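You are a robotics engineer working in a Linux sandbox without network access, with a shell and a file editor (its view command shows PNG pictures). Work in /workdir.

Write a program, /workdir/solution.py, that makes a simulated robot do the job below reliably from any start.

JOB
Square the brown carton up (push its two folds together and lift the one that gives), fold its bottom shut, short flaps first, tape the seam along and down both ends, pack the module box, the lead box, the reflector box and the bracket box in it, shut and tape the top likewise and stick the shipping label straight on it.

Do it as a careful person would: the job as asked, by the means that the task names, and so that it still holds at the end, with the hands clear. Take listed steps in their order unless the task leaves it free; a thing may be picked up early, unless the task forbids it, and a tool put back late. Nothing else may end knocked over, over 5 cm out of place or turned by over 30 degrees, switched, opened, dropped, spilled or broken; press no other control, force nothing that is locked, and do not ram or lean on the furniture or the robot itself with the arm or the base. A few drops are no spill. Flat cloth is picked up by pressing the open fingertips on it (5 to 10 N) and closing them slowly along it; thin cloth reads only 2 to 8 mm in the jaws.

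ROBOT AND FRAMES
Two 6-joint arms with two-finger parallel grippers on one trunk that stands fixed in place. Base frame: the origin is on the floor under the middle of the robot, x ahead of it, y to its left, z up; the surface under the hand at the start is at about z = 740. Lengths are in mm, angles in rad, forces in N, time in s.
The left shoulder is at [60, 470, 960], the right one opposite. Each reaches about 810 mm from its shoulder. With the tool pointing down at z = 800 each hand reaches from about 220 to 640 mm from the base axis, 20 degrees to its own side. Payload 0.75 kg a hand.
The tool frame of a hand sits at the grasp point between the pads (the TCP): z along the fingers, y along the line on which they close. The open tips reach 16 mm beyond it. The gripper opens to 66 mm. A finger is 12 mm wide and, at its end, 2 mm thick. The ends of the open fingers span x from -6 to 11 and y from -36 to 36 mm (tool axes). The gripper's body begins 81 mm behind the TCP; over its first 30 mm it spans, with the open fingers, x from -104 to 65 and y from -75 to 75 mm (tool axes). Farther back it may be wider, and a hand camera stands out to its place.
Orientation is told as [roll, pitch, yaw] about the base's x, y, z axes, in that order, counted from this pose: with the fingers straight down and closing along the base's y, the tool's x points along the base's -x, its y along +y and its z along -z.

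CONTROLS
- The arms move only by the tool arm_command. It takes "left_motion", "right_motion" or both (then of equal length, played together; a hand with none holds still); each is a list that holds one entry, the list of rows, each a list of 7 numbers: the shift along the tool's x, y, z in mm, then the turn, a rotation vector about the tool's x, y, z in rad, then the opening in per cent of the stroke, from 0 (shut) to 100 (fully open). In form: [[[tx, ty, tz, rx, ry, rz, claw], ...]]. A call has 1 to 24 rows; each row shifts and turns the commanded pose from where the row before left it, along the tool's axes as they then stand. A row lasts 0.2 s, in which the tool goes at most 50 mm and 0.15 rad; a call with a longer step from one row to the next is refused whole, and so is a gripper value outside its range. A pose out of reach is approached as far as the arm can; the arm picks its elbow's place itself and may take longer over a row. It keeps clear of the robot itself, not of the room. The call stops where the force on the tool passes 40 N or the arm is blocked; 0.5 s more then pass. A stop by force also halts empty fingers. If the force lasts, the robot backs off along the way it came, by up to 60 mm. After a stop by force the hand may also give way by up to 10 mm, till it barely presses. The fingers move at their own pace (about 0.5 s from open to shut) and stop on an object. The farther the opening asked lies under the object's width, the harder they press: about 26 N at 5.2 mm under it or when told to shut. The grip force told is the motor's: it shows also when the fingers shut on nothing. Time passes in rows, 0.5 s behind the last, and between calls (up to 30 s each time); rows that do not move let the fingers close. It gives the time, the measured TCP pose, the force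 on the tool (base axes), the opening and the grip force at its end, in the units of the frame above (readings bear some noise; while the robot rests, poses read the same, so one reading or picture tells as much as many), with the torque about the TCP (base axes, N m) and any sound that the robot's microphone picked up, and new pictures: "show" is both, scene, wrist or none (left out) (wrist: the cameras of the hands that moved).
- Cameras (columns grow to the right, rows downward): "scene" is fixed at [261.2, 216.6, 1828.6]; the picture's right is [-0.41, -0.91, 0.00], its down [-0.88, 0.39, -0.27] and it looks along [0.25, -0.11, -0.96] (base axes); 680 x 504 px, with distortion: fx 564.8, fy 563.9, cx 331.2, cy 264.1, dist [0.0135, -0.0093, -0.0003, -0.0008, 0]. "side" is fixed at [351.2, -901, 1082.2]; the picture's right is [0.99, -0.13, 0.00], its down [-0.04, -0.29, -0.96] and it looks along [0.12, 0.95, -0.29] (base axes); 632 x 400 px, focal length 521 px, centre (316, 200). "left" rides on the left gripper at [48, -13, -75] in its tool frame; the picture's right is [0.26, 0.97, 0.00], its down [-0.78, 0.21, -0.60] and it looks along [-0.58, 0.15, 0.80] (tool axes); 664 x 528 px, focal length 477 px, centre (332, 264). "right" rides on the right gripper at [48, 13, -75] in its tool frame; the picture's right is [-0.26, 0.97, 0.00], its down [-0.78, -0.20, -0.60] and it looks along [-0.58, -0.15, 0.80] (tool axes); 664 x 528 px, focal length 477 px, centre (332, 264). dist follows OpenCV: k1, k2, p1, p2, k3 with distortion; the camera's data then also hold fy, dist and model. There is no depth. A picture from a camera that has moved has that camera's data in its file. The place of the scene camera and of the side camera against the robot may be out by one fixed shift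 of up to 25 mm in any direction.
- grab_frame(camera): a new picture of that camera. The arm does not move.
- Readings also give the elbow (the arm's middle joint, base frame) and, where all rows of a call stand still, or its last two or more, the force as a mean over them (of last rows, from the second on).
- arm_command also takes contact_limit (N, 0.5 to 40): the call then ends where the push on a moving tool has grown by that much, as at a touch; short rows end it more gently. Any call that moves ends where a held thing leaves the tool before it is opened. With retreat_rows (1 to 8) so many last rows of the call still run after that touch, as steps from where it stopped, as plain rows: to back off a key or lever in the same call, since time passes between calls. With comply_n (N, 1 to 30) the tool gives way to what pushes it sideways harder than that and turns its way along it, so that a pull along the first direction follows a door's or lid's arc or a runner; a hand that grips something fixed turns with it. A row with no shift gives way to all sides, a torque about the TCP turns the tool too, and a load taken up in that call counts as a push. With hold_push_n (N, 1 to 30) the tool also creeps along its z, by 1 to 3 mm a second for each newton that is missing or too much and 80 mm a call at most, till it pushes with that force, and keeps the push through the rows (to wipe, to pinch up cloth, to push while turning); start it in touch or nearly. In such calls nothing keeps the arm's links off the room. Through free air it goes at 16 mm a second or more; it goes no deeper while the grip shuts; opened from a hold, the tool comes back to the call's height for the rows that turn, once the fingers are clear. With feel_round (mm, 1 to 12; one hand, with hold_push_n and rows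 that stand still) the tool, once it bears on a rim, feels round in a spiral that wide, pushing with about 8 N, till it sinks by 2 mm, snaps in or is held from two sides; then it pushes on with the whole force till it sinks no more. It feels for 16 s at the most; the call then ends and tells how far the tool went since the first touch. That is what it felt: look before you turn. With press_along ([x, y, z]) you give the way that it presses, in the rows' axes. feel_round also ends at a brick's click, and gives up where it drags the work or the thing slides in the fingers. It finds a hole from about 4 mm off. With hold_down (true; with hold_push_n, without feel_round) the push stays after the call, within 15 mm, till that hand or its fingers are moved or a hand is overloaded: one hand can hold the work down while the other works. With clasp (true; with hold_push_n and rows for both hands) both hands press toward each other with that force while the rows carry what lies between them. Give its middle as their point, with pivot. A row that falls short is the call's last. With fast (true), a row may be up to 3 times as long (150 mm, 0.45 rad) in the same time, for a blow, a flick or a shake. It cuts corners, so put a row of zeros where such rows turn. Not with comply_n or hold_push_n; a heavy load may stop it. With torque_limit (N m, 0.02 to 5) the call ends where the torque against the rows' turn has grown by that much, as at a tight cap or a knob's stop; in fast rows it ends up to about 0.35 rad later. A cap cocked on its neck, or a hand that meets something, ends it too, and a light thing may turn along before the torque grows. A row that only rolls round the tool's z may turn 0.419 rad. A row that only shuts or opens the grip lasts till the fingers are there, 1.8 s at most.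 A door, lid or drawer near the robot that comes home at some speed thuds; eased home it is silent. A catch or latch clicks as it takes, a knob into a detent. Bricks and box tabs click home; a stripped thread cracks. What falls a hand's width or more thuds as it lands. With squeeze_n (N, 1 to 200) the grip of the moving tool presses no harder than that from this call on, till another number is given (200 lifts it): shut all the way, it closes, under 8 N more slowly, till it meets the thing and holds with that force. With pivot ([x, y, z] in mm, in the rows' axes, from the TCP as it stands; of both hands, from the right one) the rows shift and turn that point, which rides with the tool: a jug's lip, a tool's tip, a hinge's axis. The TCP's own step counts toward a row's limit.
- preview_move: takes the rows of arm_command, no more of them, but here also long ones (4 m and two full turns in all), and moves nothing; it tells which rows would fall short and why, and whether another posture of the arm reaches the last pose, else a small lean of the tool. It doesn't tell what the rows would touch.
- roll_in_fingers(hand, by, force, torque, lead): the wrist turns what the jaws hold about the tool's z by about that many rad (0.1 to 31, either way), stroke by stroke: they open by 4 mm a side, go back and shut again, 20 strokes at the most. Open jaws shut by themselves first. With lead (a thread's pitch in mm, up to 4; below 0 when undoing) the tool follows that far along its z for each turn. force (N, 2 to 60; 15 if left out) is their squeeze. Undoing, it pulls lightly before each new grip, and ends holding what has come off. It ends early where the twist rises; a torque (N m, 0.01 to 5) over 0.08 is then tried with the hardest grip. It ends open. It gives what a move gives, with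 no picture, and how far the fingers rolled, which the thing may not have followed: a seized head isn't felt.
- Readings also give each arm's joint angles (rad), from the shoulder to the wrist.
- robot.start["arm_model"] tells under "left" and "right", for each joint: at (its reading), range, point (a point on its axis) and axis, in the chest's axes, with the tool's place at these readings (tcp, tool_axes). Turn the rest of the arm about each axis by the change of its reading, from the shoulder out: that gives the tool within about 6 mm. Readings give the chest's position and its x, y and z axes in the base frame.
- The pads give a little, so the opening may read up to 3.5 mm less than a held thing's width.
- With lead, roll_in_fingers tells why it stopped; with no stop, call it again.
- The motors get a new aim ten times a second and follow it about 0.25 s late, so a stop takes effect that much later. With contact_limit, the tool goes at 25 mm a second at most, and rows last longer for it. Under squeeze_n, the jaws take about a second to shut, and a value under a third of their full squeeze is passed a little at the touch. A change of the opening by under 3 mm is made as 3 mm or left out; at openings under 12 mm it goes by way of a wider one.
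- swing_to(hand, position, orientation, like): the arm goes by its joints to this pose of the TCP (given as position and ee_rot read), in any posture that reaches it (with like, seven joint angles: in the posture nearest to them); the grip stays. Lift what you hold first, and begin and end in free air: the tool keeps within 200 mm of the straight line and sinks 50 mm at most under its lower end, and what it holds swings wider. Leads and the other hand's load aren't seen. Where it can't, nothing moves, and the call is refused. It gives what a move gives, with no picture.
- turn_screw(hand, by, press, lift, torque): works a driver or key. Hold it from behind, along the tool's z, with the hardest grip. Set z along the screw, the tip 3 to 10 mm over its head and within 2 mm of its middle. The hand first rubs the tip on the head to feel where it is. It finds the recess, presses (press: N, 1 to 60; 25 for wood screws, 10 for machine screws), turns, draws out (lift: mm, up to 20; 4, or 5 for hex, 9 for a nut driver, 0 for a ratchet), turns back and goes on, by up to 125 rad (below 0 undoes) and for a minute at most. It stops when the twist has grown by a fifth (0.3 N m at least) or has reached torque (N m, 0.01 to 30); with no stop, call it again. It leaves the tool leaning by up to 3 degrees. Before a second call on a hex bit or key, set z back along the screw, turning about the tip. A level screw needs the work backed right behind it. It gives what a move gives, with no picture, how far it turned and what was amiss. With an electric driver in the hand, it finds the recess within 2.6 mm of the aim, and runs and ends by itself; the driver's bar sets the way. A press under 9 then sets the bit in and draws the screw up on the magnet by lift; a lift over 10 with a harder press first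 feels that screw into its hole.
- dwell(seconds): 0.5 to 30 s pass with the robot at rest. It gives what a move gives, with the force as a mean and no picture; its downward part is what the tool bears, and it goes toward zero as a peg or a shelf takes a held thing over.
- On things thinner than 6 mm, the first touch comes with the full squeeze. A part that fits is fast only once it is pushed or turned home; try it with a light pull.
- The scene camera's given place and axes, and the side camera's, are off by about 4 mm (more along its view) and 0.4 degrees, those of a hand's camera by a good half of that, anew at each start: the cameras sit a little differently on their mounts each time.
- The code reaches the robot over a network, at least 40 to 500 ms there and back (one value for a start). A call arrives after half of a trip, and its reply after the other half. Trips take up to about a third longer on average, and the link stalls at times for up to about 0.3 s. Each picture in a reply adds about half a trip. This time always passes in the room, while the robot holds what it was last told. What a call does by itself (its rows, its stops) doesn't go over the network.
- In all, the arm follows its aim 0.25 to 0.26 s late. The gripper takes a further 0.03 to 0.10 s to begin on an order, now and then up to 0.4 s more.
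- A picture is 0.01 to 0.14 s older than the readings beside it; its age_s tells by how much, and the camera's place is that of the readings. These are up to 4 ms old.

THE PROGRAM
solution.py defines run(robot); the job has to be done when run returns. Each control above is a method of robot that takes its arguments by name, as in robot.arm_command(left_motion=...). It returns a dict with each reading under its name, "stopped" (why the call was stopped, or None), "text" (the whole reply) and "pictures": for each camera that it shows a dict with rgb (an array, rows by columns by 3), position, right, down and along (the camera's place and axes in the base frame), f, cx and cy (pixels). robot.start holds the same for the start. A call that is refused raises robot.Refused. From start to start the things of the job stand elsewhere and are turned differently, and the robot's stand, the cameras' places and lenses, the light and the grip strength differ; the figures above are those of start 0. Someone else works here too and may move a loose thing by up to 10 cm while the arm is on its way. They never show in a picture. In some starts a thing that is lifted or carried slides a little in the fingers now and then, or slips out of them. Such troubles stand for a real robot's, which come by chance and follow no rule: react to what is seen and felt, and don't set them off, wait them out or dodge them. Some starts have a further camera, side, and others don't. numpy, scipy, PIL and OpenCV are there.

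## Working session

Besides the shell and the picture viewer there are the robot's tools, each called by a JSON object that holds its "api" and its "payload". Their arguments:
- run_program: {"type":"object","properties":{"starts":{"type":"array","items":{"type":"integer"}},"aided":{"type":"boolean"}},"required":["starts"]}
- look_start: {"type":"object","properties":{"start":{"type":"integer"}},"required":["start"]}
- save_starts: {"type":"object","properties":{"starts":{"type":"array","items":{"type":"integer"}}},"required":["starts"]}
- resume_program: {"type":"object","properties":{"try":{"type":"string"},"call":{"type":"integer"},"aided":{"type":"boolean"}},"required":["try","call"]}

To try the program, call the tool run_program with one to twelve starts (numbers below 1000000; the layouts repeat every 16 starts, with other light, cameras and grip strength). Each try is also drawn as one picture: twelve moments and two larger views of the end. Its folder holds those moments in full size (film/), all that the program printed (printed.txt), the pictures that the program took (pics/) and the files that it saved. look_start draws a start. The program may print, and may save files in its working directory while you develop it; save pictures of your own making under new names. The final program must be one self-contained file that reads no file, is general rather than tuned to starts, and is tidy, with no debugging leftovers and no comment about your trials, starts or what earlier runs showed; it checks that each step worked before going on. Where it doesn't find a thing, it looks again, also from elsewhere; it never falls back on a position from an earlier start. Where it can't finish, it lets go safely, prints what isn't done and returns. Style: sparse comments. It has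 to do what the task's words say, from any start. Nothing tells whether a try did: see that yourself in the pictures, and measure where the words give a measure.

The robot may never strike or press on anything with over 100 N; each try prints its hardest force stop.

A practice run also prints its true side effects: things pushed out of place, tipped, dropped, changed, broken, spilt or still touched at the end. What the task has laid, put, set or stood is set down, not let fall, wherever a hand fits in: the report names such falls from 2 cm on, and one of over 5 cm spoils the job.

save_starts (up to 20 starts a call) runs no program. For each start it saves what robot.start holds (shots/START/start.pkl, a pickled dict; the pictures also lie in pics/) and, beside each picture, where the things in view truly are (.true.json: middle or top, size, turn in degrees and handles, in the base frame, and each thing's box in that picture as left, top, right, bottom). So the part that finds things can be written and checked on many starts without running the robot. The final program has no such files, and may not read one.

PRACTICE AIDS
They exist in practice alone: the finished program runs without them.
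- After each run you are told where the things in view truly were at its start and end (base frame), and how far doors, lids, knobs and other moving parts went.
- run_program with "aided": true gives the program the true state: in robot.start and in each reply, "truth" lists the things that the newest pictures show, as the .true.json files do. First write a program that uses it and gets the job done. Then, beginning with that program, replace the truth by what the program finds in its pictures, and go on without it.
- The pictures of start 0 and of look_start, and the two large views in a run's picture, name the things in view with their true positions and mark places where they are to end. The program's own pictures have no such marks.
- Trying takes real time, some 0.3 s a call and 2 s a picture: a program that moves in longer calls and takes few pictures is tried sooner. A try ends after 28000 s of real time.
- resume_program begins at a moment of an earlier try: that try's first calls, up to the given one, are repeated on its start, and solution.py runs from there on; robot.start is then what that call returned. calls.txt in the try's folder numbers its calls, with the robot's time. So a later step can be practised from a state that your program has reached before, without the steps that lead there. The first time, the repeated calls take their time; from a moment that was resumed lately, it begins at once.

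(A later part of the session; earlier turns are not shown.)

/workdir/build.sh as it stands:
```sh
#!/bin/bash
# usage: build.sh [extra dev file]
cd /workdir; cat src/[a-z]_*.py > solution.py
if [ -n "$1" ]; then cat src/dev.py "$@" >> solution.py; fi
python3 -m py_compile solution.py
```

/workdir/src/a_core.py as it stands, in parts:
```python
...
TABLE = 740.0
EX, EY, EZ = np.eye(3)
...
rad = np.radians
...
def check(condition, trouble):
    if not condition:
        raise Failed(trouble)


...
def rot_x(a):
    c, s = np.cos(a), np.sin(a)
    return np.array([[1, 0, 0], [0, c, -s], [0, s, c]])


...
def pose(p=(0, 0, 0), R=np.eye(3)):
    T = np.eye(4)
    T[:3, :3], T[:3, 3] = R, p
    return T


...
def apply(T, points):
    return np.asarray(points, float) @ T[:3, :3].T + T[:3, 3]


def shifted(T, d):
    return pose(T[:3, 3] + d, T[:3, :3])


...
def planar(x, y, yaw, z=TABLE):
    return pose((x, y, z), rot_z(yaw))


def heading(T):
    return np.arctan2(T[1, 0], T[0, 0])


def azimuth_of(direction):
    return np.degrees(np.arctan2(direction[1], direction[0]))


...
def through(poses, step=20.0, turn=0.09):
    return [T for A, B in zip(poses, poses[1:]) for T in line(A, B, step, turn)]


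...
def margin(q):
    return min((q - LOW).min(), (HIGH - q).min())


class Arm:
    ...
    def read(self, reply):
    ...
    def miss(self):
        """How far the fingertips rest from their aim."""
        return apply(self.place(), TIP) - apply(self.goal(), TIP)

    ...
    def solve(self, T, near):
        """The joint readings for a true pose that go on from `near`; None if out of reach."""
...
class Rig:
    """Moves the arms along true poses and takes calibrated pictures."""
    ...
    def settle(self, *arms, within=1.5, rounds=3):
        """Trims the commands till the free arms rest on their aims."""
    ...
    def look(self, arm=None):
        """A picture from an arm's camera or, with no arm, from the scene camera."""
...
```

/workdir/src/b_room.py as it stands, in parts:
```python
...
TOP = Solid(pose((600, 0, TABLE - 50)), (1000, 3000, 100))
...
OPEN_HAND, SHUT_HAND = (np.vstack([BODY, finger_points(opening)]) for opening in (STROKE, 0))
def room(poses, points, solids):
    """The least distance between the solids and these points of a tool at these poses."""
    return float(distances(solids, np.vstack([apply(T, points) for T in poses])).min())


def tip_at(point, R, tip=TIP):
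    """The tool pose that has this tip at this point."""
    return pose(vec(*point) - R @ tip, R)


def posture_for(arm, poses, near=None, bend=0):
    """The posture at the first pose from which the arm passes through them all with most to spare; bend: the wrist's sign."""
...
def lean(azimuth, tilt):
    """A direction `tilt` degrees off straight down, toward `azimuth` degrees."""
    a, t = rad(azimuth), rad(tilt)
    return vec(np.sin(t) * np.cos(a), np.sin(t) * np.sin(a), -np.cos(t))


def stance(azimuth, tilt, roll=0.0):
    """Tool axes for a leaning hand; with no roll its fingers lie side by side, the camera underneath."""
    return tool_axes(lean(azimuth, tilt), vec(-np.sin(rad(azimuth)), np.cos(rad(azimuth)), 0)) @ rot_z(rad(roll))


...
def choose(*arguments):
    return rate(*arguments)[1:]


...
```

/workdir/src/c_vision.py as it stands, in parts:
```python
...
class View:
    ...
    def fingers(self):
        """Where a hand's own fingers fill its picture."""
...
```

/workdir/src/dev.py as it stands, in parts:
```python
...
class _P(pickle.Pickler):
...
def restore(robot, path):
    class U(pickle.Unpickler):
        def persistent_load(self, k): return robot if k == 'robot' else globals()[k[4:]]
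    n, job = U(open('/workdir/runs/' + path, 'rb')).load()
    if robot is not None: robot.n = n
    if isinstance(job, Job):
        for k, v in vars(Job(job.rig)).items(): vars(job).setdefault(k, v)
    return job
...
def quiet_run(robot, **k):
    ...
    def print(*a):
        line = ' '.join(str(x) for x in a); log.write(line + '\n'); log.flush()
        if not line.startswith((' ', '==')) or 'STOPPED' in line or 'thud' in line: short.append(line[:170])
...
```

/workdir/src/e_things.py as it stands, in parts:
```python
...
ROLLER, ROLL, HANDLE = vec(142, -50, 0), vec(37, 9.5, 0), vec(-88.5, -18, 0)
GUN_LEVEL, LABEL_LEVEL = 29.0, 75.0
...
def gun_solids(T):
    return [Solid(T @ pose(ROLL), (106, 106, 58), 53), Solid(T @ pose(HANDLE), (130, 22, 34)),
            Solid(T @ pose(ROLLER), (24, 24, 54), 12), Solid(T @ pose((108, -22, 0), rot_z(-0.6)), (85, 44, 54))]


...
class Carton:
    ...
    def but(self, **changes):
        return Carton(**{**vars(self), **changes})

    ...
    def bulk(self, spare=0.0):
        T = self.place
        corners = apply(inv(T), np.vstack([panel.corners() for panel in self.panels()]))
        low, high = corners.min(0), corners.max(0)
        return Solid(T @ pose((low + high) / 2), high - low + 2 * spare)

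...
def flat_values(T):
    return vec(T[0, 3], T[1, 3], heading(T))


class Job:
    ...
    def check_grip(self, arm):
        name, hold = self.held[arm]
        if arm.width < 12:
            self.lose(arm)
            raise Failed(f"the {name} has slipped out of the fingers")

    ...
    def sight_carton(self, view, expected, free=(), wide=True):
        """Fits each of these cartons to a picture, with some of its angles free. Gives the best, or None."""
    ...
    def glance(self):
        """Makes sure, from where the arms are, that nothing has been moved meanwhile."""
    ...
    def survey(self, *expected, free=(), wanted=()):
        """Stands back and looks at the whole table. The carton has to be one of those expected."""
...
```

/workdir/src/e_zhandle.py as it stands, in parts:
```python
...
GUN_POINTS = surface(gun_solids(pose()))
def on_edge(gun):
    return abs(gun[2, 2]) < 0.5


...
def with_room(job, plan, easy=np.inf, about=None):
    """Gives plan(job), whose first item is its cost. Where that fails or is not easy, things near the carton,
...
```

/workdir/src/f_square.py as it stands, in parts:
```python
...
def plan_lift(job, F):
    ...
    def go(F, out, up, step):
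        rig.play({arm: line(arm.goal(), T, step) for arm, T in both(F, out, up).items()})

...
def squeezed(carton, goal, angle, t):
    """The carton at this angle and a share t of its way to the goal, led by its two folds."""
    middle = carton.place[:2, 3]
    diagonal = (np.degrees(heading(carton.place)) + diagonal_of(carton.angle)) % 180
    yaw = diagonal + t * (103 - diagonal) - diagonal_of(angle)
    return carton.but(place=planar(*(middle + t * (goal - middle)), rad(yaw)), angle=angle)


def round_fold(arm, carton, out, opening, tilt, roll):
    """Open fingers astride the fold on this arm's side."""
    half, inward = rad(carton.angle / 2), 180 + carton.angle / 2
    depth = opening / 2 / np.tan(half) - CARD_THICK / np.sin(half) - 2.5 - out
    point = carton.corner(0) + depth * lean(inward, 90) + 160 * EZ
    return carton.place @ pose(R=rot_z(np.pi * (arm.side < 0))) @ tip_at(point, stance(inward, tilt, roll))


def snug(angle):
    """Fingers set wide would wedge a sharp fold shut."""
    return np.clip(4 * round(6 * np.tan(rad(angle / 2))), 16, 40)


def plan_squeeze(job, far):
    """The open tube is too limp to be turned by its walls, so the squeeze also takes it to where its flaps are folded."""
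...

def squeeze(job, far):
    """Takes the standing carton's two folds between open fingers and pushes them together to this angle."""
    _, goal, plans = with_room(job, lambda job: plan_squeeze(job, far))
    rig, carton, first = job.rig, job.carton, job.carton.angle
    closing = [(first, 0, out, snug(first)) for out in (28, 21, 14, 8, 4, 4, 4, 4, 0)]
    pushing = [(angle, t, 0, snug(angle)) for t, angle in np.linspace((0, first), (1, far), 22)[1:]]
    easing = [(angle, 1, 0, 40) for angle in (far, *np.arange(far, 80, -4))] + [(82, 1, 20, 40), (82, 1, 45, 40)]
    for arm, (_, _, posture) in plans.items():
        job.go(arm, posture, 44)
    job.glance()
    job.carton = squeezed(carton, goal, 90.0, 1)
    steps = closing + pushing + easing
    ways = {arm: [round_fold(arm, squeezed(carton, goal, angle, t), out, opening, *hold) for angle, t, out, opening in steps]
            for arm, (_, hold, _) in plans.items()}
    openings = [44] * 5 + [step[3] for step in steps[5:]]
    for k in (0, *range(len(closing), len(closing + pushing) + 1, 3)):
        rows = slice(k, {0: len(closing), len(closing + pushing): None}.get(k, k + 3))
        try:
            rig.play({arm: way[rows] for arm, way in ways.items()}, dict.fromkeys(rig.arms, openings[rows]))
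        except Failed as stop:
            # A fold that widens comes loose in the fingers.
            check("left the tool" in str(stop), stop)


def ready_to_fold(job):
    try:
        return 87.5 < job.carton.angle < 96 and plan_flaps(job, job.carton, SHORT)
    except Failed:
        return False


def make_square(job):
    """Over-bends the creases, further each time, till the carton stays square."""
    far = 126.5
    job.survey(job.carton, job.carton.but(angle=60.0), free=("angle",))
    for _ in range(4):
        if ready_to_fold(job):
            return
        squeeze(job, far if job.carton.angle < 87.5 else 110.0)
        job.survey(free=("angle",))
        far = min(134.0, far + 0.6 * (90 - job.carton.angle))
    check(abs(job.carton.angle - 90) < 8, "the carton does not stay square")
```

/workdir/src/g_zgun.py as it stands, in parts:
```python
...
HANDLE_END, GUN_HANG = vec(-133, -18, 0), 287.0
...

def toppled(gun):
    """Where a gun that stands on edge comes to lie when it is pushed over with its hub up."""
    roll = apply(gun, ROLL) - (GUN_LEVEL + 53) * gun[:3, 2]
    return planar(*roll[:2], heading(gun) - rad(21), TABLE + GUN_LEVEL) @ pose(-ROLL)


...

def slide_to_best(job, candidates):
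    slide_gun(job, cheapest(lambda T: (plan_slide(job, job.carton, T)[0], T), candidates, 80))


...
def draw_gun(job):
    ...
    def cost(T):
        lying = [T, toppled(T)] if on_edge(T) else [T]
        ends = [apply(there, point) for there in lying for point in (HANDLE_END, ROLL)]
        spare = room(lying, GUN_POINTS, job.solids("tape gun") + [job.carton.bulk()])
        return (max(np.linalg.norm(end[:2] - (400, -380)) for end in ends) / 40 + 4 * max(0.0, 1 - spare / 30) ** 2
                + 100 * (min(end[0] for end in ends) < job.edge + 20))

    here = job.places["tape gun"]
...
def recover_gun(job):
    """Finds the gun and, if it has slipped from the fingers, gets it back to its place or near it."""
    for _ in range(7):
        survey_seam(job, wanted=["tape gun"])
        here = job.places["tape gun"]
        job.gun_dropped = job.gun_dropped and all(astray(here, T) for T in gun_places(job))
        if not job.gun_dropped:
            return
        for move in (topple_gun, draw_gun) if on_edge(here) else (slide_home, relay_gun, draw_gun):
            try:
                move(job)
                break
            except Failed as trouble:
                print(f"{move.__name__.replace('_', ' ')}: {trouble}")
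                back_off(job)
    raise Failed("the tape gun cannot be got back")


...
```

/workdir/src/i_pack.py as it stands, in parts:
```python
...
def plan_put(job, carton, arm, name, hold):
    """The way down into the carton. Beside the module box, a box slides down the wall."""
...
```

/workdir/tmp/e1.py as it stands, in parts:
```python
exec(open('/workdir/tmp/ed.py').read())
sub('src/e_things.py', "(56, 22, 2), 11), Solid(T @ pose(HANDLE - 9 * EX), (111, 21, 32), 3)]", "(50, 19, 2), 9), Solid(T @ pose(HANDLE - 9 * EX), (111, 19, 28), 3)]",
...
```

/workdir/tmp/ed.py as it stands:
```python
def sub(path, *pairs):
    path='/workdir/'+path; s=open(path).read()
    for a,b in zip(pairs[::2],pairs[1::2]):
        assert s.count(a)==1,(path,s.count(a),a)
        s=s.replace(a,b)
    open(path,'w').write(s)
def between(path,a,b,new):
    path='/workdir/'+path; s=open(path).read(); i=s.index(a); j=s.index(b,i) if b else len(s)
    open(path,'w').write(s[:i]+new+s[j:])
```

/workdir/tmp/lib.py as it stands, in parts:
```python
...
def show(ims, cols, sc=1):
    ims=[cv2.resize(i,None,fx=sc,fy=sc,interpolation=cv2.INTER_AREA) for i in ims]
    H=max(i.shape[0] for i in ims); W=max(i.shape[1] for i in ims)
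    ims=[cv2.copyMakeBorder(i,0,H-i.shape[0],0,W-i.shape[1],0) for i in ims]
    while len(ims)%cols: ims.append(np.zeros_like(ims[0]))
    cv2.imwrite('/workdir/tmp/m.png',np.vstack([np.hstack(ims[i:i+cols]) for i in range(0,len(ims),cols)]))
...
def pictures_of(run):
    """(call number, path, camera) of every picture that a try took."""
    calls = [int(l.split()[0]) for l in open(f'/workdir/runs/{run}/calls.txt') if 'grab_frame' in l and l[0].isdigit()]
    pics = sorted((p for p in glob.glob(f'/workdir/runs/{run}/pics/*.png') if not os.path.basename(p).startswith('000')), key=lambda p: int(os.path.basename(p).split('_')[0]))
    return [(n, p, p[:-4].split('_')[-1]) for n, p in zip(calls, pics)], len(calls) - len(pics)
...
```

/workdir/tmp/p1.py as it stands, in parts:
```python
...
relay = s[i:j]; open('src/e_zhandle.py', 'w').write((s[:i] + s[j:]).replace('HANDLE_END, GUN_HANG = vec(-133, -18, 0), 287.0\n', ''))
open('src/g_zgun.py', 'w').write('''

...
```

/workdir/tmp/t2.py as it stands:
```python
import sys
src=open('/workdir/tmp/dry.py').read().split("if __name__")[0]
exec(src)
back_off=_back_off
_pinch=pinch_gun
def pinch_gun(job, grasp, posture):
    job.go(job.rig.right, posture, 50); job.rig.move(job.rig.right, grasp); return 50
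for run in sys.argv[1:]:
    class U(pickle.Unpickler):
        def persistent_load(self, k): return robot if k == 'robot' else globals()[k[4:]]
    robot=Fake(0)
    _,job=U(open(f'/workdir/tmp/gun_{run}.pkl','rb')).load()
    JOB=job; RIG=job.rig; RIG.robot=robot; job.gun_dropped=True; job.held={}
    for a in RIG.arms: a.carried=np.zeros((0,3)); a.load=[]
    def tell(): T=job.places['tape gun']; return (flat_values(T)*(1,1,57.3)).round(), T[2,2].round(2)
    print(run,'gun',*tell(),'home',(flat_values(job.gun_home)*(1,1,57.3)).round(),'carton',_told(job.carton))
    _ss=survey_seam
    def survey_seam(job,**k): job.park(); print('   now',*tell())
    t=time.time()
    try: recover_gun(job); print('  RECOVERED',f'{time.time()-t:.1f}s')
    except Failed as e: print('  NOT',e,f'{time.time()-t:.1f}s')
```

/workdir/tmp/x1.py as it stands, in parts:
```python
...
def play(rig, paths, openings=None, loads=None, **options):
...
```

{"api": "run_program", "payload": {"starts": [99,103], "aided": true}}

```text
start 99: the program ran to its end; ended at 234 s after 187 calls; force stops 0; side effects: none; picture: runs/121_start99/film.png
truly, at the start (base frame, mm): brown carton middle [389.0, 115.0, 742.0], turned -110.0 degrees; module box middle [260.0, 458.0, 758.0], turned 68.0 degrees; brown carton inside top [347.0, 130.0, 818.0], turned -110.0 degrees; lead box middle [380.0, 381.0, 755.0], turned -32.0 degrees; reflector box middle [375.0, 489.0, 751.0], turned -90.0 degrees; bracket box middle [369.0, -328.0, 756.0], turned 10.0 degrees; shipping label middle [555.0, 377.0, 815.0], turned -107.0 degrees; brown carton back bottom flap middle [255.0, 4.0, 751.0], turned to 0.0 degrees (shut 90.0, open 0.0); brown carton back wall middle [339.0,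 -26.0, 751.0], turned to 178.0 degrees (shut 90.0, open 0.0); brown carton back top flap middle [423.0, -56.0, 751.0], turned to 0.0 degrees (shut 90.0, open 0.0); brown carton front bottom flap middle [306.0, 145.0, 742.0], turned to 0.0 degrees (shut 90.0, open 0.0); brown carton left bottom flap middle [321.0, 177.0, 748.0], turned to 0.0 degrees (shut 90.0, open 0.0); brown carton left wall middle [401.0, 148.0, 748.0], turned to 2.0 degrees (shut 90.0, open 0.0); brown carton front top flap middle [473.0, 85.0, 742.0], turned to 0.0 degrees (shut 90.0, open 0.0); brown carton left top flap middle [481.0, 120.0, 748.0], turned to 0.0 degrees (shut 90.0, open 0.0); red tape gun middle [491.0, -173.0, 769.0], turned 4.0 degrees
truly, at the end (base frame, mm): brown carton middle [327.0, 118.0, 866.0], turned -111.0 degrees; module box middle [260.0, 458.0, 758.0], turned 68.0 degrees; brown carton inside top [399.0, 91.0, 911.0], turned -111.0 degrees; lead box middle [380.0, 381.0, 755.0], turned -32.0 degrees; reflector box middle [375.0, 489.0, 751.0], turned -90.0 degrees; bracket box middle [369.0, -328.0, 756.0], turned 10.0 degrees; shipping label middle [555.0, 377.0, 815.0], turned -107.0 degrees
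truly, parts that move: brown carton back bottom flap turns from 90 (shut) to 0 (open) degrees: 0 at the start, -7.6 to 0.8 on the way, 0.8 at the end; brown carton back wall turns from 90 (shut) to 0 (open) degrees: 178 at the start, 55.5 to 178 on the way, 90.3 at the end; brown carton back top flap turns from 90 (shut) to 0 (open) degrees: 0 at the start, -0.1 to 0.1 on the way, -0.1 at the end; brown carton front bottom flap turns from 90 (shut) to 0 (open) degrees: 0 at the start, -0.3 to 0.1 on the way, -0.1 at the end; brown carton left bottom flap turns from 90 (shut) to 0 (open) degrees: 0 at the start, 0 to 0.5 on the way, 0.5 at the end; brown carton left wall turns from 90 (shut) to 0 (open) degrees: 2 at the start, 2 to 124.5 on the way, 89.7 at the end; brown carton front top flap turns from 90 (shut) to 0 (open) degrees: 0 at the start, 0 to 1.6 on the way, 0.9 at the end; brown carton left top flap turns from 90 (shut) to 0 (open) degrees: 0 at the start, -1.3 to 1.3 on the way, -1.2 at the end
 [413. 139.] az -92 177 th 53 short 0 long 0 | true [([351.0, 185.0, 866.0], -93.0, 90)]
== ck_03_stand_up: call 138 t 195 cpu 9
  survey [139] [413. 139.] az -92 177 th 53 short 0 long 0 | true [([351.0, 185.0, 866.0], -93.0, 90)]
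  glance [146] | true [412. 138. 866.] az 88 axis [   0    0 -100] th 55 
sq [150] | true [413. 139. 867.] az 87 axis [   0    0 -100] th 55 
 [150] left at [354.9 305.  904.3] err [0.6 0.3 0.2] F [-6.4, 2.9, 2.7] w 16.4
 [150] right at [472.4 -27.4 904.2] err [0.5 0.2 0.1] F [-11.3, -6.9, 1.1] w 16.0
sq [154] | true [413. 130. 867.] az 83 axis [   0    0 -100] th 65 
 [154] left at [357.4 293.5 904.3] err [0.9 0.6 0.3] F [-4.4, 1.2, 1.7] w 15.5
 [154] right at [468.  -30.3 903.2] err [ 2.  -0.7 -0.9] F [15.7, 8.1, -3.0] w 15.7
sq [158] | true [410. 124. 867.] az 79 axis [   0    0 -100] th 73 
 [158] left at [360.9 277.2 904.8] err [0.9 0.4 0.8] F [-5.7, 4.3, 2.9] w 20.0
 [158] right at [460.3 -29.  903.5] err [ 1.6 -1.5 -0.6] F [14.6, 5.9, -3.9] w 20.0
sq [162] | true [408. 117. 866.] az 75 axis [   0    0 -100] th 81 
 [162] left at [363.2 263.6 904.8] err [0.8 1.4 0.8] F [-6.3, 4.5, 3.4] w 20.7
 [162] right at [454.3 -29.8 903.5] err [ 1.7 -3.1 -0.6] F [14.2, 6.3, 0.7] w 20.7
sq [166] | true [406. 110. 866.] az 70 axis [   0    0 -100] th 95 
 [166] left at [367.6 242.6 903.6] err [ 1.1 -0.2 -0.4] F [-4.2, 3.8, 0.6] w 29.0
 [166] right at [446.1 -23.9 903.9] err [ 1.4 -2.7 -0.2] F [7.9, 4.0, 0.3] w 28.8
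sq [170] | true [405. 103. 866.] az 66 axis [   0    0 -100] th 104 
 [170] left at [370.  225.  903.9] err [ 0.7  0.3 -0.1] F [-5.8, 4.3, 1.8] w 32.5
 [170] right at [440.1 -19.7 905.7] err [ 1.9 -2.9  1.6] F [-5.0, -4.7, 1.8] w 32.9
sq [174] | true [405.  96. 866.] az 63 axis [   0    0 -100] th 114 
 [174] left at [373.3 206.7 903.5] err [ 1.   1.9 -0.5] F [-5.9, 6.5, 1.7] w 40.0
 [174] right at [434.6 -14.  904.1] err [ 3.1 -3.   0. ] F [-9.2, -9.5, 2.8] w 40.9
sq [178] | true [402.  89. 866.] az 60 axis [   0    0 -100] th 124 
 [178] left at [373.9 188.  903.8] err [ 0.5  1.4 -0.3] F [-4.7, 7.7, 1.7] w 40.2
 [178] right at [429.   -9.6 904.1] err [ 2.4 -2.9  0. ] F [-12.2, -10.5, 1.3] w 40.7
sq [182] | true [399.  90. 866.] az 69 axis [   0    0 -100] th 90 
 [182] left at [351.8 269.3 905.4] err [ 1.  -0.6  1.4] F [6.1, -2.4, -4.2] w 40.0
 [182] right at [449.9 -89.7 904.1] err [0.8 0.2 0.1] F [9.4, 5.0, -4.0] w 40.3
  survey [187] [400.  91.] az 69 177 th 89 short 0 long 0 | true [([327.0, 118.0, 866.0], -111.0, 90)]

start 103: the program ran to its end; ended at 134 s after 106 calls; force stops 1, the hardest at 42 N; side effects: none; picture: runs/121_start103/film.png
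truly, at the start (base frame, mm): module box middle [347.0, 305.0, 758.0], turned -90.0 degrees; brown carton inside top [347.0, -2.0, 818.0], turned -75.0 degrees; lead box middle [455.0, 212.0, 755.0], turned -175.0 degrees; reflector box middle [412.0, 449.0, 751.0], turned 27.0 degrees; bracket box middle [306.0, -480.0, 756.0], turned -87.0 degrees; shipping label middle [574.0, 325.0, 815.0], turned -119.0 degrees; brown carton front bottom flap middle [304.0, -13.0, 742.0], turned to 0.0 degrees (shut 90.0, open 0.0); brown carton back bottom flap middle [344.0, -158.0, 751.0], turned to 0.0 degrees (shut 90.0, open 0.0); brown carton left bottom flap middle [298.0, 21.0, 748.0], turned to 0.0 degrees (shut 90.0, open 0.0); label feeder middle [596.0, 312.0, 777.0], turned -119.0 degrees; brown carton right bottom flap middle [357.0, -191.0, 744.0], turned to -0.0 degrees (shut 90.0, open 0.0); brown carton left wall middle [380.0, 44.0, 748.0], turned to 2.0 degrees (shut 90.0, open 0.0); brown carton back wall middle [429.0, -135.0, 751.0], turned to 178.0 degrees (shut 90.0, open 0.0); brown carton right wall middle [439.0, -169.0, 744.0], turned to 2.0 degrees (shut 90.0, open 0.0); brown carton left top flap middle [462.0, 66.0, 748.0], turned to 0.0 degrees (shut 90.0, open 0.0); brown carton front top flap middle [475.0, 34.0, 742.0], turned to 0.0 degrees (shut 90.0, open 0.0)
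truly, at the end (base frame, mm): brown carton middle [484.0, 42.0, 742.0], turned -102.0 degrees; module box middle [347.0, 305.0, 758.0], turned -90.0 degrees; brown carton inside top [440.0, 51.0, 819.0], turned -102.0 degrees; lead box middle [455.0, 212.0, 755.0], turned -175.0 degrees; reflector box middle [412.0, 449.0, 751.0], turned 27.0 degrees; bracket box middle [306.0, -480.0, 756.0], turned -87.0 degrees; shipping label middle [574.0, 325.0, 815.0], turned -119.0 degrees; brown carton front bottom flap middle [397.0, 60.0, 742.0], turned to -0.0 degrees (shut 90.0, open 0.0); brown carton right bottom flap middle [363.0, -122.0, 745.0], turned to 0.4 degrees (shut 90.0, open 0.0); brown carton left bottom flap middle [408.0, 93.0, 749.0], turned to -0.9 degrees (shut 90.0, open 0.0); brown carton back bottom flap middle [367.0, -87.0, 751.0], turned to 0.0 degrees (shut 90.0, open 0.0); brown carton right wall middle [447.0, -140.0, 744.0], turned to 2.0 degrees (shut 90.0, open 0.0); brown carton back wall middle [454.0, -105.0, 751.0], turned to 178.0 degrees (shut 90.0, open 0.0); brown carton left wall middle [491.0, 76.0, 748.0], turned to 2.0 degrees (shut 90.0, open 0.0); red tape gun middle [487.0, -302.0, 769.0], turned -8.0 degrees; brown carton right top flap middle [530.0, -157.0, 744.0], turned to 0.1 degrees (shut 90.0, open 0.0)
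truly, parts that move: brown carton front bottom flap turns from 90 (shut) to 0 (open) degrees: 0 at the start, -0.1 to 0.1 on the way, -0 at the end; brown carton back bottom flap turns from 90 (shut) to 0 (open) degrees: 0 at the start, 0 to 0 on the way, 0 at the end; brown carton left bottom flap turns from 90 (shut) to 0 (open) degrees: 0 at the start, -0.9 to 0.5 on the way, -0.9 at the end; brown carton right bottom flap turns from 90 (shut) to 0 (open) degrees: -0 at the start, -0 to 0.4 on the way, 0.4 at the end; brown carton left wall turns from 90 (shut) to 0 (open) degrees: 2 at the start, 2 to 2 on the way, 2 at the end; brown carton back wall turns from 90 (shut) to 0 (open) degrees: 178 at the start, 178 to 178 on the way, 178 at the end; brown carton right wall turns from 90 (shut) to 0 (open) degrees: 2 at the start, 2 to 2 on the way, 2 at the end; brown carton left top flap turns from 90 (shut) to 0 (open) degrees: 0 at the start, 0 to 0 on the way, 0 at the end
== ck_00_calibrate: call 55 t 67 cpu 4
  survey [57] [388.   6.] az 15 lying th 2 short 0 long 0 | true [([390.0, 10.0, 742.0], -75.0, 0)] tape gun [ 484.3 -303.1   -8.9] label [572.6 319.8 -29.5] module box [347.2 301.3  89.6] lead box [454.  207.7   5. ] reflector box [412.1 444.1  26.8] bracket box [ 304.9 -481.3  -86.3]
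== ck_01_take_stock: call 57 t 67 cpu 5
  survey [58] [388.   6.] az 15 lying th 1 short 0 long 0 | true [([390.0, 10.0, 742.0], -75.0, 0)]
  survey [59] [388.   6.] az 15 lying th 2 short 0 long 0 | true [([390.0, 10.0, 742.0], -75.0, 0)]
  glance [67] | true [409. -62. 746.] az -75 axis [96 26  0] th 2 
  glance [88] | true [466. -31. 746.] az 79 axis [ 98 -19   0] th 2 
   #99 arm_command: stopped in row 12 (right hand): the force on the tool passed its limit at 42 N (the readings are from after the stop); the commanded pose is now the measured one | STOPPED stopped in row 12 (right han
lift_fold [99] right at [ 338.1 -181.3  777. ] err [0. 0. 0.] F [-5.2, -6.8, 10.8] w 65.5
stop [102] | true [467. -32. 746.] az 79 axis [ 98 -19   0] th 2 
open flat: stopped in row 12 (right hand): the force on the tool passed its limit at 42 N (the readings are from after the stop); the commanded pose is now the measured one
    misses left [ 1.  -1.9  0.7] F [-2.0, 2.7, 6.0] w 0.0 right [0. 0. 0.] F [-5.2, -6.8, 10.8] w 65.5
GAVE UP Failed('stopped in row 12 (right hand): the force on the tool passed its limit at 42 N (the readings are from after the stop); the commanded pose is now the measured one') ['open_flat:1847', 'lift_fold:1824', 'move:344', 'play:3209', 'play:341']
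== ck_failed: call 104 t 134 cpu 8
end [106] | true [469. -32. 746.] az 78 axis [ 98 -20   0] th 2
```

```bash
cd /workdir && python3 - <<'EOF'
exec(open('/workdir/tmp/lib.py').read())
P,_=pictures_of('121_start103'); fs=[p for n,p,c in P if 99<n<103]; print(fs)
ims=[cv2.imread(f) for f in fs]
job=restore(None,'121_start103/ck_failed.pkl'); F=job.carton.place
print(flat_values(F)*(1,1,57.3), plan_lift(job,F)[1][0], plan_lift(job,F)[1][1][0].round(2), plan_lift(job,F)[2], 'edge',job.edge)
show(ims,3,0.7)
EOF
```

```text
['/workdir/runs/121_start103/pics/118_scene.png', '/workdir/runs/121_start103/pics/119_right.png', '/workdir/runs/121_start103/pics/120_side.png']
[480.1  38.9 -11.3] -105 [[-1.   0.2  0.2]
 [ 0.3  0.7  0.7]
 [ 0.   0.7 -0.7]] [ 0.7  0.2  2.4  1.9  0.3 -0.7] edge 238.0
```

View /workdir/tmp/m.png

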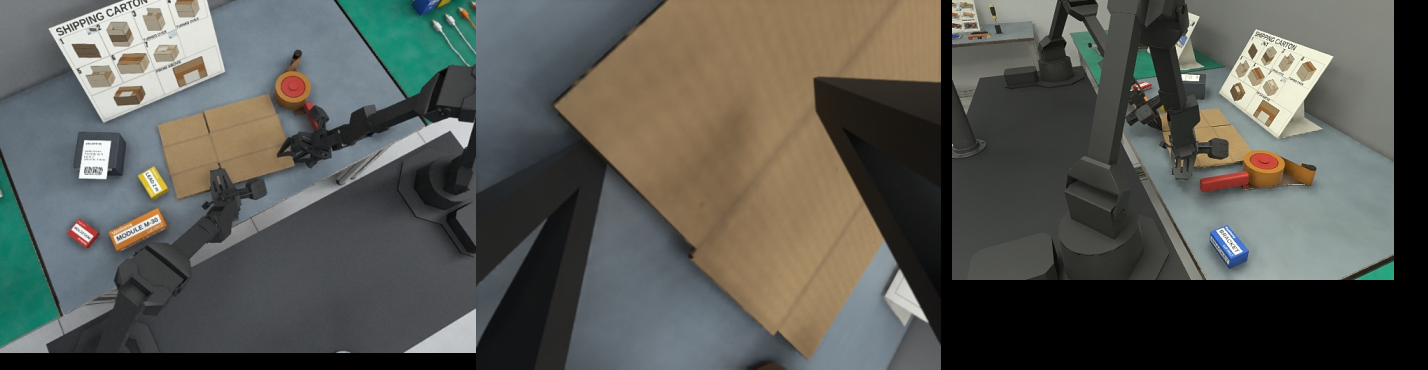

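```bash
cd /workdir
sed -n '/^def plan_box/,/^def pack/p;/^def pack/,/^def /p' src/i_pack.py | head -120; grep -n "^def " src/i_pack.py
```

```text
def packed_solids(job, carton):
    return [Solid(carton.place @ T, job.sizes[name]) for name, T in job.packed.items()]


def slots_for(job, name):
def pack(job, name):
    if name not in job.packed:
        put_in(job, name)
    if not seen_inside(job, name):
        del job.packed[name]
        raise Failed(f"the {name} is not to be seen in the carton")
    job.loose.remove(name)
10:def packed_solids(job, carton):
14:def slots_for(job, name):
26:def plan_put(job, carton, arm, name, hold):
40:def plan_shove(job, carton, arm):
55:def shove_module(job):
69:def plan_pick(job, carton, name, grasps):
79:def plan_draw(job, carton, arm, name):
95:def draw_near(job, name):
105:def easiest(grasps, name):
110:def fetch(job, name):
118:def pick(job, name):
139:def seen_inside(job, name):
150:def put_in(job, name):
171:def pack(job, name):
```

```bash
cd /workdir && sed -n '14,38p;69,169p' src/i_pack.py
```

```text
def slots_for(job, name):
    """Places in the carton's frame. The module box lies along one wall and the others are stacked across
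    beside it, in the middle, where the short flaps do not sweep."""
    size = job.sizes[name]
    if name == "module box":
        return [pose((0, 0, FLOOR + size[2] / 2), rot_z(yaw)) for yaw in (0, np.pi)]
    side = -np.sign(job.packed["module box"][1, 3])
    below = FLOOR + sum(job.sizes[other][2] for other in job.packed if other != "module box")
    y = INSIDE - size[0] / 2 + 2.5 if below == FLOOR else 30
    return [pose((0, side * y, below + size[2] / 2), rot_z(yaw)) for yaw in (np.pi / 2, -np.pi / 2)]


def plan_put(job, carton, arm, name, hold):
    """The way down into the carton. Beside the module box, a box slides down the wall."""
    size, options = job.sizes[name], []
    for slot in slots_for(job, name):
        y, z = slot[1:3, 3]
        over = max(12, FLOOR + 48 + size[2] / 2 - z)
        for gap in (0, 6, 12):
            way = [(0, -y / 2, 125 + size[2] / 2 - z), (0, -y / 4, over + 15), (0, -y / 4, over), (0, 0, over), (0, 0, gap)]
            poses = [carton.place @ shifted(slot, d) @ hold for d in way]
            options.append((gap / 10, poses, (poses, slot)))
    points = np.vstack([BODY, finger_points(min(STROKE, width_in(size, hold) + 7))])
    return rate(arm, options, points, carton.panels() + packed_solids(job, carton) + job.solids(name), 8)

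def plan_pick(job, carton, name, grasps):
    def plan(grasp):
        arm, hold, _ = grasp
        check(room(reaching(job.places[name] @ hold), OPEN_HAND, carton.panels()) > 12, f"the carton is in the way of the {name}")
        cost = plan_put(job, carton, arm, name, hold)[0]
        return cost, (cost, grasp)

    return cheapest(plan, grasps)


def plan_draw(job, carton, arm, name):
    """The fingertips' way to hook over the far edge of a box and draw it closer."""
    box, size, solids = job.places[name], job.sizes[name], job.solids(name) + [carton.bulk()]
    toward, options = azimuth_of(box[:3, 3] - arm.shoulder), []
    for axis, half in ((sign * box[:3, k], size[k] / 2) for k in (0, 1) for sign in (1, -1)):
        off = wrap(azimuth_of(axis) - toward, 360)
        barred = room([shifted(box, -d * axis) for d in (25, 50, 80)], Solid(pose(), size).points(), solids) < 3
        for tilt, turn, aside, roll in product((42, 32, 52), (0, 12, -12, 25, -25, 45, -45), (0, 14), (0, 180)):
            if max(abs(off), abs(off - turn)) < 70:
                spot = box[:3, 3] + size[2] / 2 * EZ + axis * (half + 7 + 9 * np.tan(rad(tilt))) + np.copysign(aside, off) * np.cross(EZ, axis)
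                poses = [tip_at(spot + d, stance(toward + turn, tilt, roll))
                         for d in (30 * EZ, -10 * EZ, -10 * EZ - 90 * axis, 40 * EZ - 85 * axis)]
                options.append((abs(off) / 60 + tilt / 60 + abs(turn) / 90 + aside / 50 + 3 * barred, poses, poses))
    return rate(arm, options, SHUT_HAND, solids + [TOP], 12)


def draw_near(job, name):
    arm = job.rig.left if job.places[name][1, 3] > 0 else job.rig.right
    arrange(job, lambda carton: plan_draw(job, carton, arm, name)[0] / 2, PACKING_AZIMUTHS, -70 * arm.side)
    _, poses, posture = plan_draw(job, job.carton, arm, name)
    job.go(arm, posture, 0)
    job.glance()
    job.rig.move(arm, *poses[1:], step=6)
    job.survey(free=("long",), wanted=[name])


def easiest(grasps, name):
    check(grasps, f"no hand can take the {name}")
    return min(cost for cost, _ in grasps), grasps


def fetch(job, name):
    """Takes a box that lies where the carton has to stand and sets it down at the side."""
    arrange(job, lambda carton: easiest(grasps_for(job, name, job.solids(name) + [carton.bulk()]), name)[0] / 2,
            PACKING_AZIMUTHS, -np.copysign(70, job.places[name][1, 3]))
    plan_aside(job, name, [job.carton.bulk()])[1]()
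    job.survey(free=("long",), wanted=[name])


def pick(job, name):
    def plan(job):
        return easiest(grasps_for(job, name, job.solids(name)), name)

    def prepare():
        _, grasps = with_room(job, plan, 1.5, name)
        arrange(job, lambda carton: plan_pick(job, carton, name, grasps)[0] / 2, PACKING_AZIMUTHS, 35 * grasps[0][1][0].side)

    for _ in range(3):
        if not grasps_for(job, name, job.solids("tape gun", *BOXES)):
            draw_near(job, name)
    try:
        prepare()
    except Failed:
        fetch(job, name)
        prepare()
    _, grasp = plan_pick(job, job.carton, name, plan(job)[1])
    take_box(job, name, *grasp)
    return grasp[0]


def seen_inside(job, name):
    """Whether the box shows in the carton's mouth, to the scene camera or else to a hand's."""
    def shows(view):
        mouth = view.shade([Solid(job.carton.top(), (LENGTH - 10, WIDTH - 10, 1))])
        top = view.shade([Solid(job.carton.place @ job.packed[name] @ pose(job.sizes[name] * EZ / 2), job.sizes[name] * (1, 1, 0))])
        return (view.tinted(*TINTS[name]) & mouth & grown(top, int(np.sqrt(top.sum())))).sum() > 0.15 * top.sum()

    job.park()
    return shows(job.rig.look()) or shows(job.peek(job.rig.left, job.carton.top()[:3, 3], [(-45, 0), (-45, 12)], 230))


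def put_in(job, name):
    rig = job.rig
    job.survey(free=("long",), wanted=[name])
    arm = pick(job, name)
    job.go(arm, plan_put(job, job.carton, arm, name, job.held[arm][1])[2])
    job.check_grip(arm)
    job.glance()
    hold = job.held[arm][1]
    _, (poses, slot), _ = plan_put(job, job.carton, arm, name, hold)
    rig.move(arm, poses[0], step=14)
    rig.settle(arm)
    rig.move(arm, poses[1], step=12)
    rig.move(arm, *poses[2:], step=5)
    check(arm.miss()[2] < 12, f"the {name} does not go down into the carton")
    job.let_go(arm)
    rig.grip(arm, width_in(job.sizes[name], hold) + 7)
    job.packed[name] = slot
    rig.move(arm, shifted(poses[-1], 22 * EZ), step=5)
    rig.move(arm, poses[0], step=14)
```

```bash
cd /workdir && python3 - <<'EOF'
exec(open('/workdir/tmp/lib.py').read())
job=restore(None,'120_start106/ck_failed.pkl'); arm=job.rig.right
name,hold=job.held[arm]; print(name,hold.round(2)[:3], 'aim',arm.aim.round(2).tolist())
c,(poses,slot),q=plan_put(job,job.carton,arm,name,hold); print(c,q.round(2).tolist())
for T in through(poses,12): 
    q=arm.solve(T,q); print(T[:3,3], q.round(2).tolist(), round(margin(q),3))
print(posture_for(arm,poses[:1]+through(poses,20,.15),None))
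EOF
```

```text
bracket box [[-1.  0.  0.  3.]
 [ 0.  1.  0.  0.]
 [ 0.  0. -1. 17.]] aim [0.94, 0.84, 0.51, -0.01, 1.77, 2.71]
0.0 [0.94, 0.8, 0.86, -0.01, 1.44, 2.71]
[395.8 -27.2 888.4] [0.93, 0.8, 0.9, -0.01, 1.41, 2.71] 0.341
[395.3 -29.1 878.7] [0.93, 0.8, 0.94, -0.01, 1.38, 2.71] 0.342
[394.8 -30.9 869. ] [0.93, 0.8, 0.97, -0.01, 1.34, 2.71] 0.344
[394.4 -32.7 859.4] [0.93, 0.8, 1.0, -0.01, 1.31, 2.71] 0.345
[394.4 -32.7 851.9] [0.93, 0.81, 1.01, -0.01, 1.29, 2.71] 0.345
[394.4 -32.7 844.4] [0.93, 0.82, 1.02, -0.01, 1.28, 2.71] 0.345
[392.5 -40.  844.4] [0.93, 0.79, 1.07, -0.01, 1.25, 2.7] 0.35
[392.5 -40.  832.4] [0.93, 0.8, 1.09, -0.01, 1.22, 2.7] 0.35
(np.float64(0.32020692035017106), array([ 0.9,  0.8,  0.9, -0. ,  1.4,  2.7]))
```

```bash
cd /workdir && cat > tmp/p2.py <<'EOF'
exec(open('/workdir/tmp/ed.py').read())
sub('src/i_pack.py', '''    job.go(arm, plan_put(job, job.carton, arm, name, job.held[arm][1])[2])
    job.check_grip(arm)
    job.glance()
    hold = job.held[arm][1]
    _, (poses, slot), _ = plan_put(job, job.carton, arm, name, hold)
    rig.move(arm, poses[0], step=14)
    rig.settle(arm)
''', '''    hold = job.held[arm][1]
    _, (poses, slot), posture = plan_put(job, job.carton, arm, name, hold)
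    job.go(arm, posture)
    job.check_grip(arm)
    job.glance()
    rig.settle(arm)
''')
between('src/g_zgun.py', 'def toppled(', 'def slide_to_best', '''def toppled(gun, face=1):
    """Where a gun that stands on edge comes to lie when it is pushed over with its hub (1) or its back (-1) up."""
    roll = apply(gun, ROLL) - face * (GUN_LEVEL + 53) * gun[:3, 2]
    return planar(*roll[:2], heading(gun) - face * rad(21), TABLE + GUN_LEVEL) @ pose(R=rot_x(np.pi * (face < 0))) @ pose(-ROLL)


def remoteness(gun):
    return max(np.linalg.norm(apply(gun, end)[:2] - (400, -380)) for end in (HANDLE_END, ROLL))


def shove_gun(job):
    """Sets the fingertips behind the roll to lay a gun over that stands on edge, or to draw one nearer that lies."""
    arm, here = job.rig.right, job.places["tape gun"]
    solids, middle = job.solids("tape gun") + [job.carton.bulk()], apply(here, ROLL)
    if on_edge(here):
        shoves = [(-face * here[:3, 2], GUN_LEVEL, 33, 65, toppled(here, face)) for face in (1, -1)]
    else:
        ways = [lean(azimuth, 90) for azimuth in range(0, 360, 20)]
        shoves = [(way, 53, 12, 110, shifted(here, 100 * way)) for way in ways
                  if remoteness(shifted(here, 100 * way)) < remoteness(here) - 40]
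    options, least = [], min(5.0, room([here], GUN_POINTS, solids) - 2)
    for way, behind, high, far, there in shoves:
        if room([there], GUN_POINTS, solids) > least and apply(there, ROLL)[0] > job.edge + 50:
            spot = middle - behind * way + high * EZ
            for turn, tilt, roll in product(range(-135, 181, 45), (25, 45), (0, 180)):
                R = stance(azimuth_of(middle - arm.shoulder) + turn / 2, tilt, roll)
                poses = [tip_at(spot + ahead * way + up * EZ, R) for ahead, up in ((-35, 60), (-35, 0), (far, 0), (far - 25, 60))]
                options.append((remoteness(there) / 50 + (there[2, 2] < 0) + abs(turn) / 120 + tilt / 60, poses, (poses, there)))
    (poses, there), posture = choose(arm, options, SHUT_HAND, solids + [TOP], 14, [gun_solids(here)] * 2)
    job.go(arm, posture, 0)
    job.glance()
    job.places["tape gun"] = there
    job.rig.move(arm, *poses[1:], step=6)


''')
sub('src/g_zgun.py', '''        ends = [apply(there, point) for there in lying for point in (HANDLE_END, ROLL)]
        spare = room(lying, GUN_POINTS, job.solids("tape gun") + [job.carton.bulk()])
        return (max(np.linalg.norm(end[:2] - (400, -380)) for end in ends) / 40 + 4 * max(0.0, 1 - spare / 30) ** 2
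                + 100 * (min(end[0] for end in ends) < job.edge + 20))
''', '''        nearest = min(apply(there, end)[0] for there in lying for end in (HANDLE_END, ROLL))
        spare = room(lying, GUN_POINTS, job.solids("tape gun") + [job.carton.bulk()])
        return max(map(remoteness, lying)) / 40 + 4 * max(0.0, 1 - spare / 30) ** 2 + 100 * (nearest < job.edge + 20)
''', '''    for _ in range(7):
        survey_seam(job, wanted=["tape gun"])
''', '''    for _ in range(8):
        survey_seam(job, wanted=["tape gun"])
''', '''        for move in (topple_gun, draw_gun) if on_edge(here) else (slide_home, relay_gun, draw_gun):
            try:
                move(job)
                break
            except Failed as trouble:
                print(f"{move.__name__.replace('_', ' ')}: {trouble}")
                back_off(job)
''', '''        for move in (shove_gun, draw_gun) if on_edge(here) else (slide_home, relay_gun, draw_gun, shove_gun):
            try:
                move(job)
                break
            except Failed:
                back_off(job)
''')
sub('src/f_square.py', '''    return np.clip(4 * round(6 * np.tan(rad(angle / 2))), 16, 40)
''', '''    return np.clip(4 * round(6 * np.tan(rad(angle / 2))), 16, 40) if angle > 42 else 9
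''')
between('src/f_square.py', 'def squeeze(job, far)', 'def ready_to_fold', '''def squeeze(job, far):
    """Takes the standing carton's two folds between open fingers and pushes them together to this angle.
    Lets go if the carton is not seen to open with them."""
    def follow(steps):
        ways = {arm: [round_fold(arm, squeezed(carton, goal, angle, t), out, snug(angle) if fit is None else fit, *hold)
                      for angle, t, out, fit, _ in steps] for arm, (_, hold, _) in plans.items()}
        try:
            rig.play(ways, dict.fromkeys(rig.arms, [step[-1] for step in steps]))
        except Failed as stop:
            # A fold that widens comes loose in the fingers.
            check("left the tool" in str(stop), stop)

    _, goal, plans = with_room(job, lambda job: plan_squeeze(job, far))
    rig, carton, first = job.rig, job.carton, job.carton.angle
    for arm, (_, _, posture) in plans.items():
        job.go(arm, posture, 44)
    job.glance()
    narrow, wide = snug(first), snug(first) + 10
    follow([(first, 0, out, fit, opening) for out, fit, opening in
            [(26, narrow, 44), (16, narrow, 44), (6, narrow, 44), (6, wide, 44), (1, wide, 44), *[(1, wide, wide)] * 4,
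             (3, narrow, wide), *[(3, narrow, narrow)] * 3, (0, narrow, narrow)]])
    pushing = [(angle, t, 0, snug(angle), snug(angle)) for t, angle in np.linspace((0, first), (1, far), 22)[1:]]
    for k in range(3, len(pushing) + 1, 3):
        follow(pushing[k - 3:k])
        angle, t, *_ = pushing[k - 1]
        job.carton = squeezed(carton, goal, angle, t)
        seen = k in (6, 12) and job.sight_carton(rig.look(), [job.carton, job.carton.but(angle=first)], ("angle",))
        if seen and seen.angle < angle - 18:
            job.carton = seen
            return follow([(angle, t, 0, snug(angle), 50)] * 3 + [(first, t, out, narrow, 50) for out in (0, 20, 36)])
    job.carton = squeezed(carton, goal, 90.0, 1)
    follow([(angle, 1, 0, 40, 40) for angle in (far, *np.arange(far, 80, -4))] + [(82, 1, 20, 40, 40), (82, 1, 45, 40, 40)])


''')
sub('src/f_square.py', 'out, snug(angle) if fit is None else fit, *hold)', 'out, fit, *hold)',
 '''        squeeze(job, far if job.carton.angle < 87.5 else 110.0)
        job.survey(free=("angle",))
        far = min(134.0, far + 0.6 * (90 - job.carton.angle))
''', '''        squeeze(job, far if job.carton.angle < 87.5 else 110.0)
        job.survey(job.carton, job.carton.but(angle=50.0), free=("angle",))
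        far = min(134.0, far + 0.6 * (90 - job.carton.angle) * (job.carton.angle > 70))
''')
EOF
python3 tmp/p2.py && python3 tmp/t2.py 112_start55 117_start73 117_start74 119_start72 119_start76 119_start77 119_start78 119_start83 2>&1 | grep -v "misses" | cut -c1-120 | uniq
cat > tmp/x2.py <<'EOF'
_move = Rig.move
def move(rig, arm, *poses, **k):
    if traceback.extract_stack()[-2].name == 'lift_fold' and k == dict(step=2) and len(poses) == 2:
        print('before', arm.force, arm.miss())
        path = through([arm.goal(), *poses], 2, 0.1)
        for i in range(0, len(path), 3):
            try: rig.play({arm: path[i:i + 3]})
            finally: print('  under', i, arm.force, 'miss', arm.miss(), 'q', arm.q.round(2).tolist())
        raise SystemExit
    _move(rig, arm, *poses, **k)
Rig.move = move
def run(robot):
    import builtins
    try: quiet_run(robot, tries=1, until=2)
    except SystemExit: pass
    builtins.print(''.join(l for l in open('log.txt') if 'under' in l or 'before' in l))
EOF
./build.sh tmp/x2.py
```

```text
112_start55 gun [ 577. -197.   75.] -1.0 home [ 482. -305.  -10.] carton [403.  -8.] az -39 103 th 90 short 88 long 77
   now [ 577. -197.   75.] -1.0
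   now [ 440. -300.    0.] 1.0
  RECOVERED 0.5s
117_start73 gun [ 706. -339.  149.] 0.0 home [ 427. -308.    1.] carton [402. -15.] az -36 177 th 90 short 88 long 50
   now [ 706. -339.  149.] 0.0
  NOT the tape gun cannot be got back 6.2s
117_start74 gun [ 618. -430.  112.] 0.0 home [ 410. -388.   -3.] carton [382. -14.] az -32 177 th 90 short 88 long 50
   now [ 618. -430.  112.] 0.0
   now [ 546. -459.  133.] -1.0
   now [ 410. -388.   -3.] 1.0
  RECOVERED 0.7s
119_start72 gun [ 708. -408.  145.] 0.0 home [ 504. -404.   -0.] carton [392. -12.] az -38 177 th 90 short 88 long 55
   now [ 708. -408.  145.] 0.0
   now [ 663. -471.  166.] -1.0
   now [ 563. -471.  166.] -1.0
   (slide gun) [ 363. -351.  166.]
   now [ 363. -351.  166.] -1.0
   now [ 470. -390.    0.] 1.0
  RECOVERED 2.1s
119_start76 gun [ 686. -194.  150.] 0.0 home [ 556. -261.  -21.] carton [393. -15.] az -38 177 th 90 short 88 long 57
   now [ 686. -194.  150.] 0.0
  NOT the tape gun cannot be got back 6.3s
119_start77 gun [ 693. -338.  147.] 0.0 home [ 451. -309.   -0.] carton [399. -15.] az -38 177 th 90 short 88 long 91
   now [ 693. -338.  147.] 0.0
   now [ 651. -403.  168.] -1.0
   now [ 601. -317.  168.] -1.0
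   (slide gun) [ 361. -357.  168.]
   now [ 361. -357.  168.] -1.0
  NOT the tape gun cannot be got back 5.5s
119_start78 gun [ 597. -299. -170.] -1.0 home [ 519. -260.    1.] carton [396. -13.] az -38 177 th 90 short 88 long 56
   now [ 597. -299. -170.] -1.0
   (slide gun) [ 357. -299. -170.]
   now [ 357. -299. -170.] -1.0
   now [ 500. -270.    0.] 1.0
  RECOVERED 1.5s
119_start83 gun [ 537. -271.  156.] 0.0 home [ 490. -173.    4.] carton [404.  11.] az -39 177 th 90 short 88 long 58
   now [ 537. -271.  156.] 0.0
   (slide gun) [ 457. -351.   86.]
   now [ 457. -351.   86.] 0.0
   now [ 534. -356.   65.] 1.0
   (slide gun) [ 500. -360.    0.]
   now [ 500. -360.    0.] 1.0
  RECOVERED 0.9s
```

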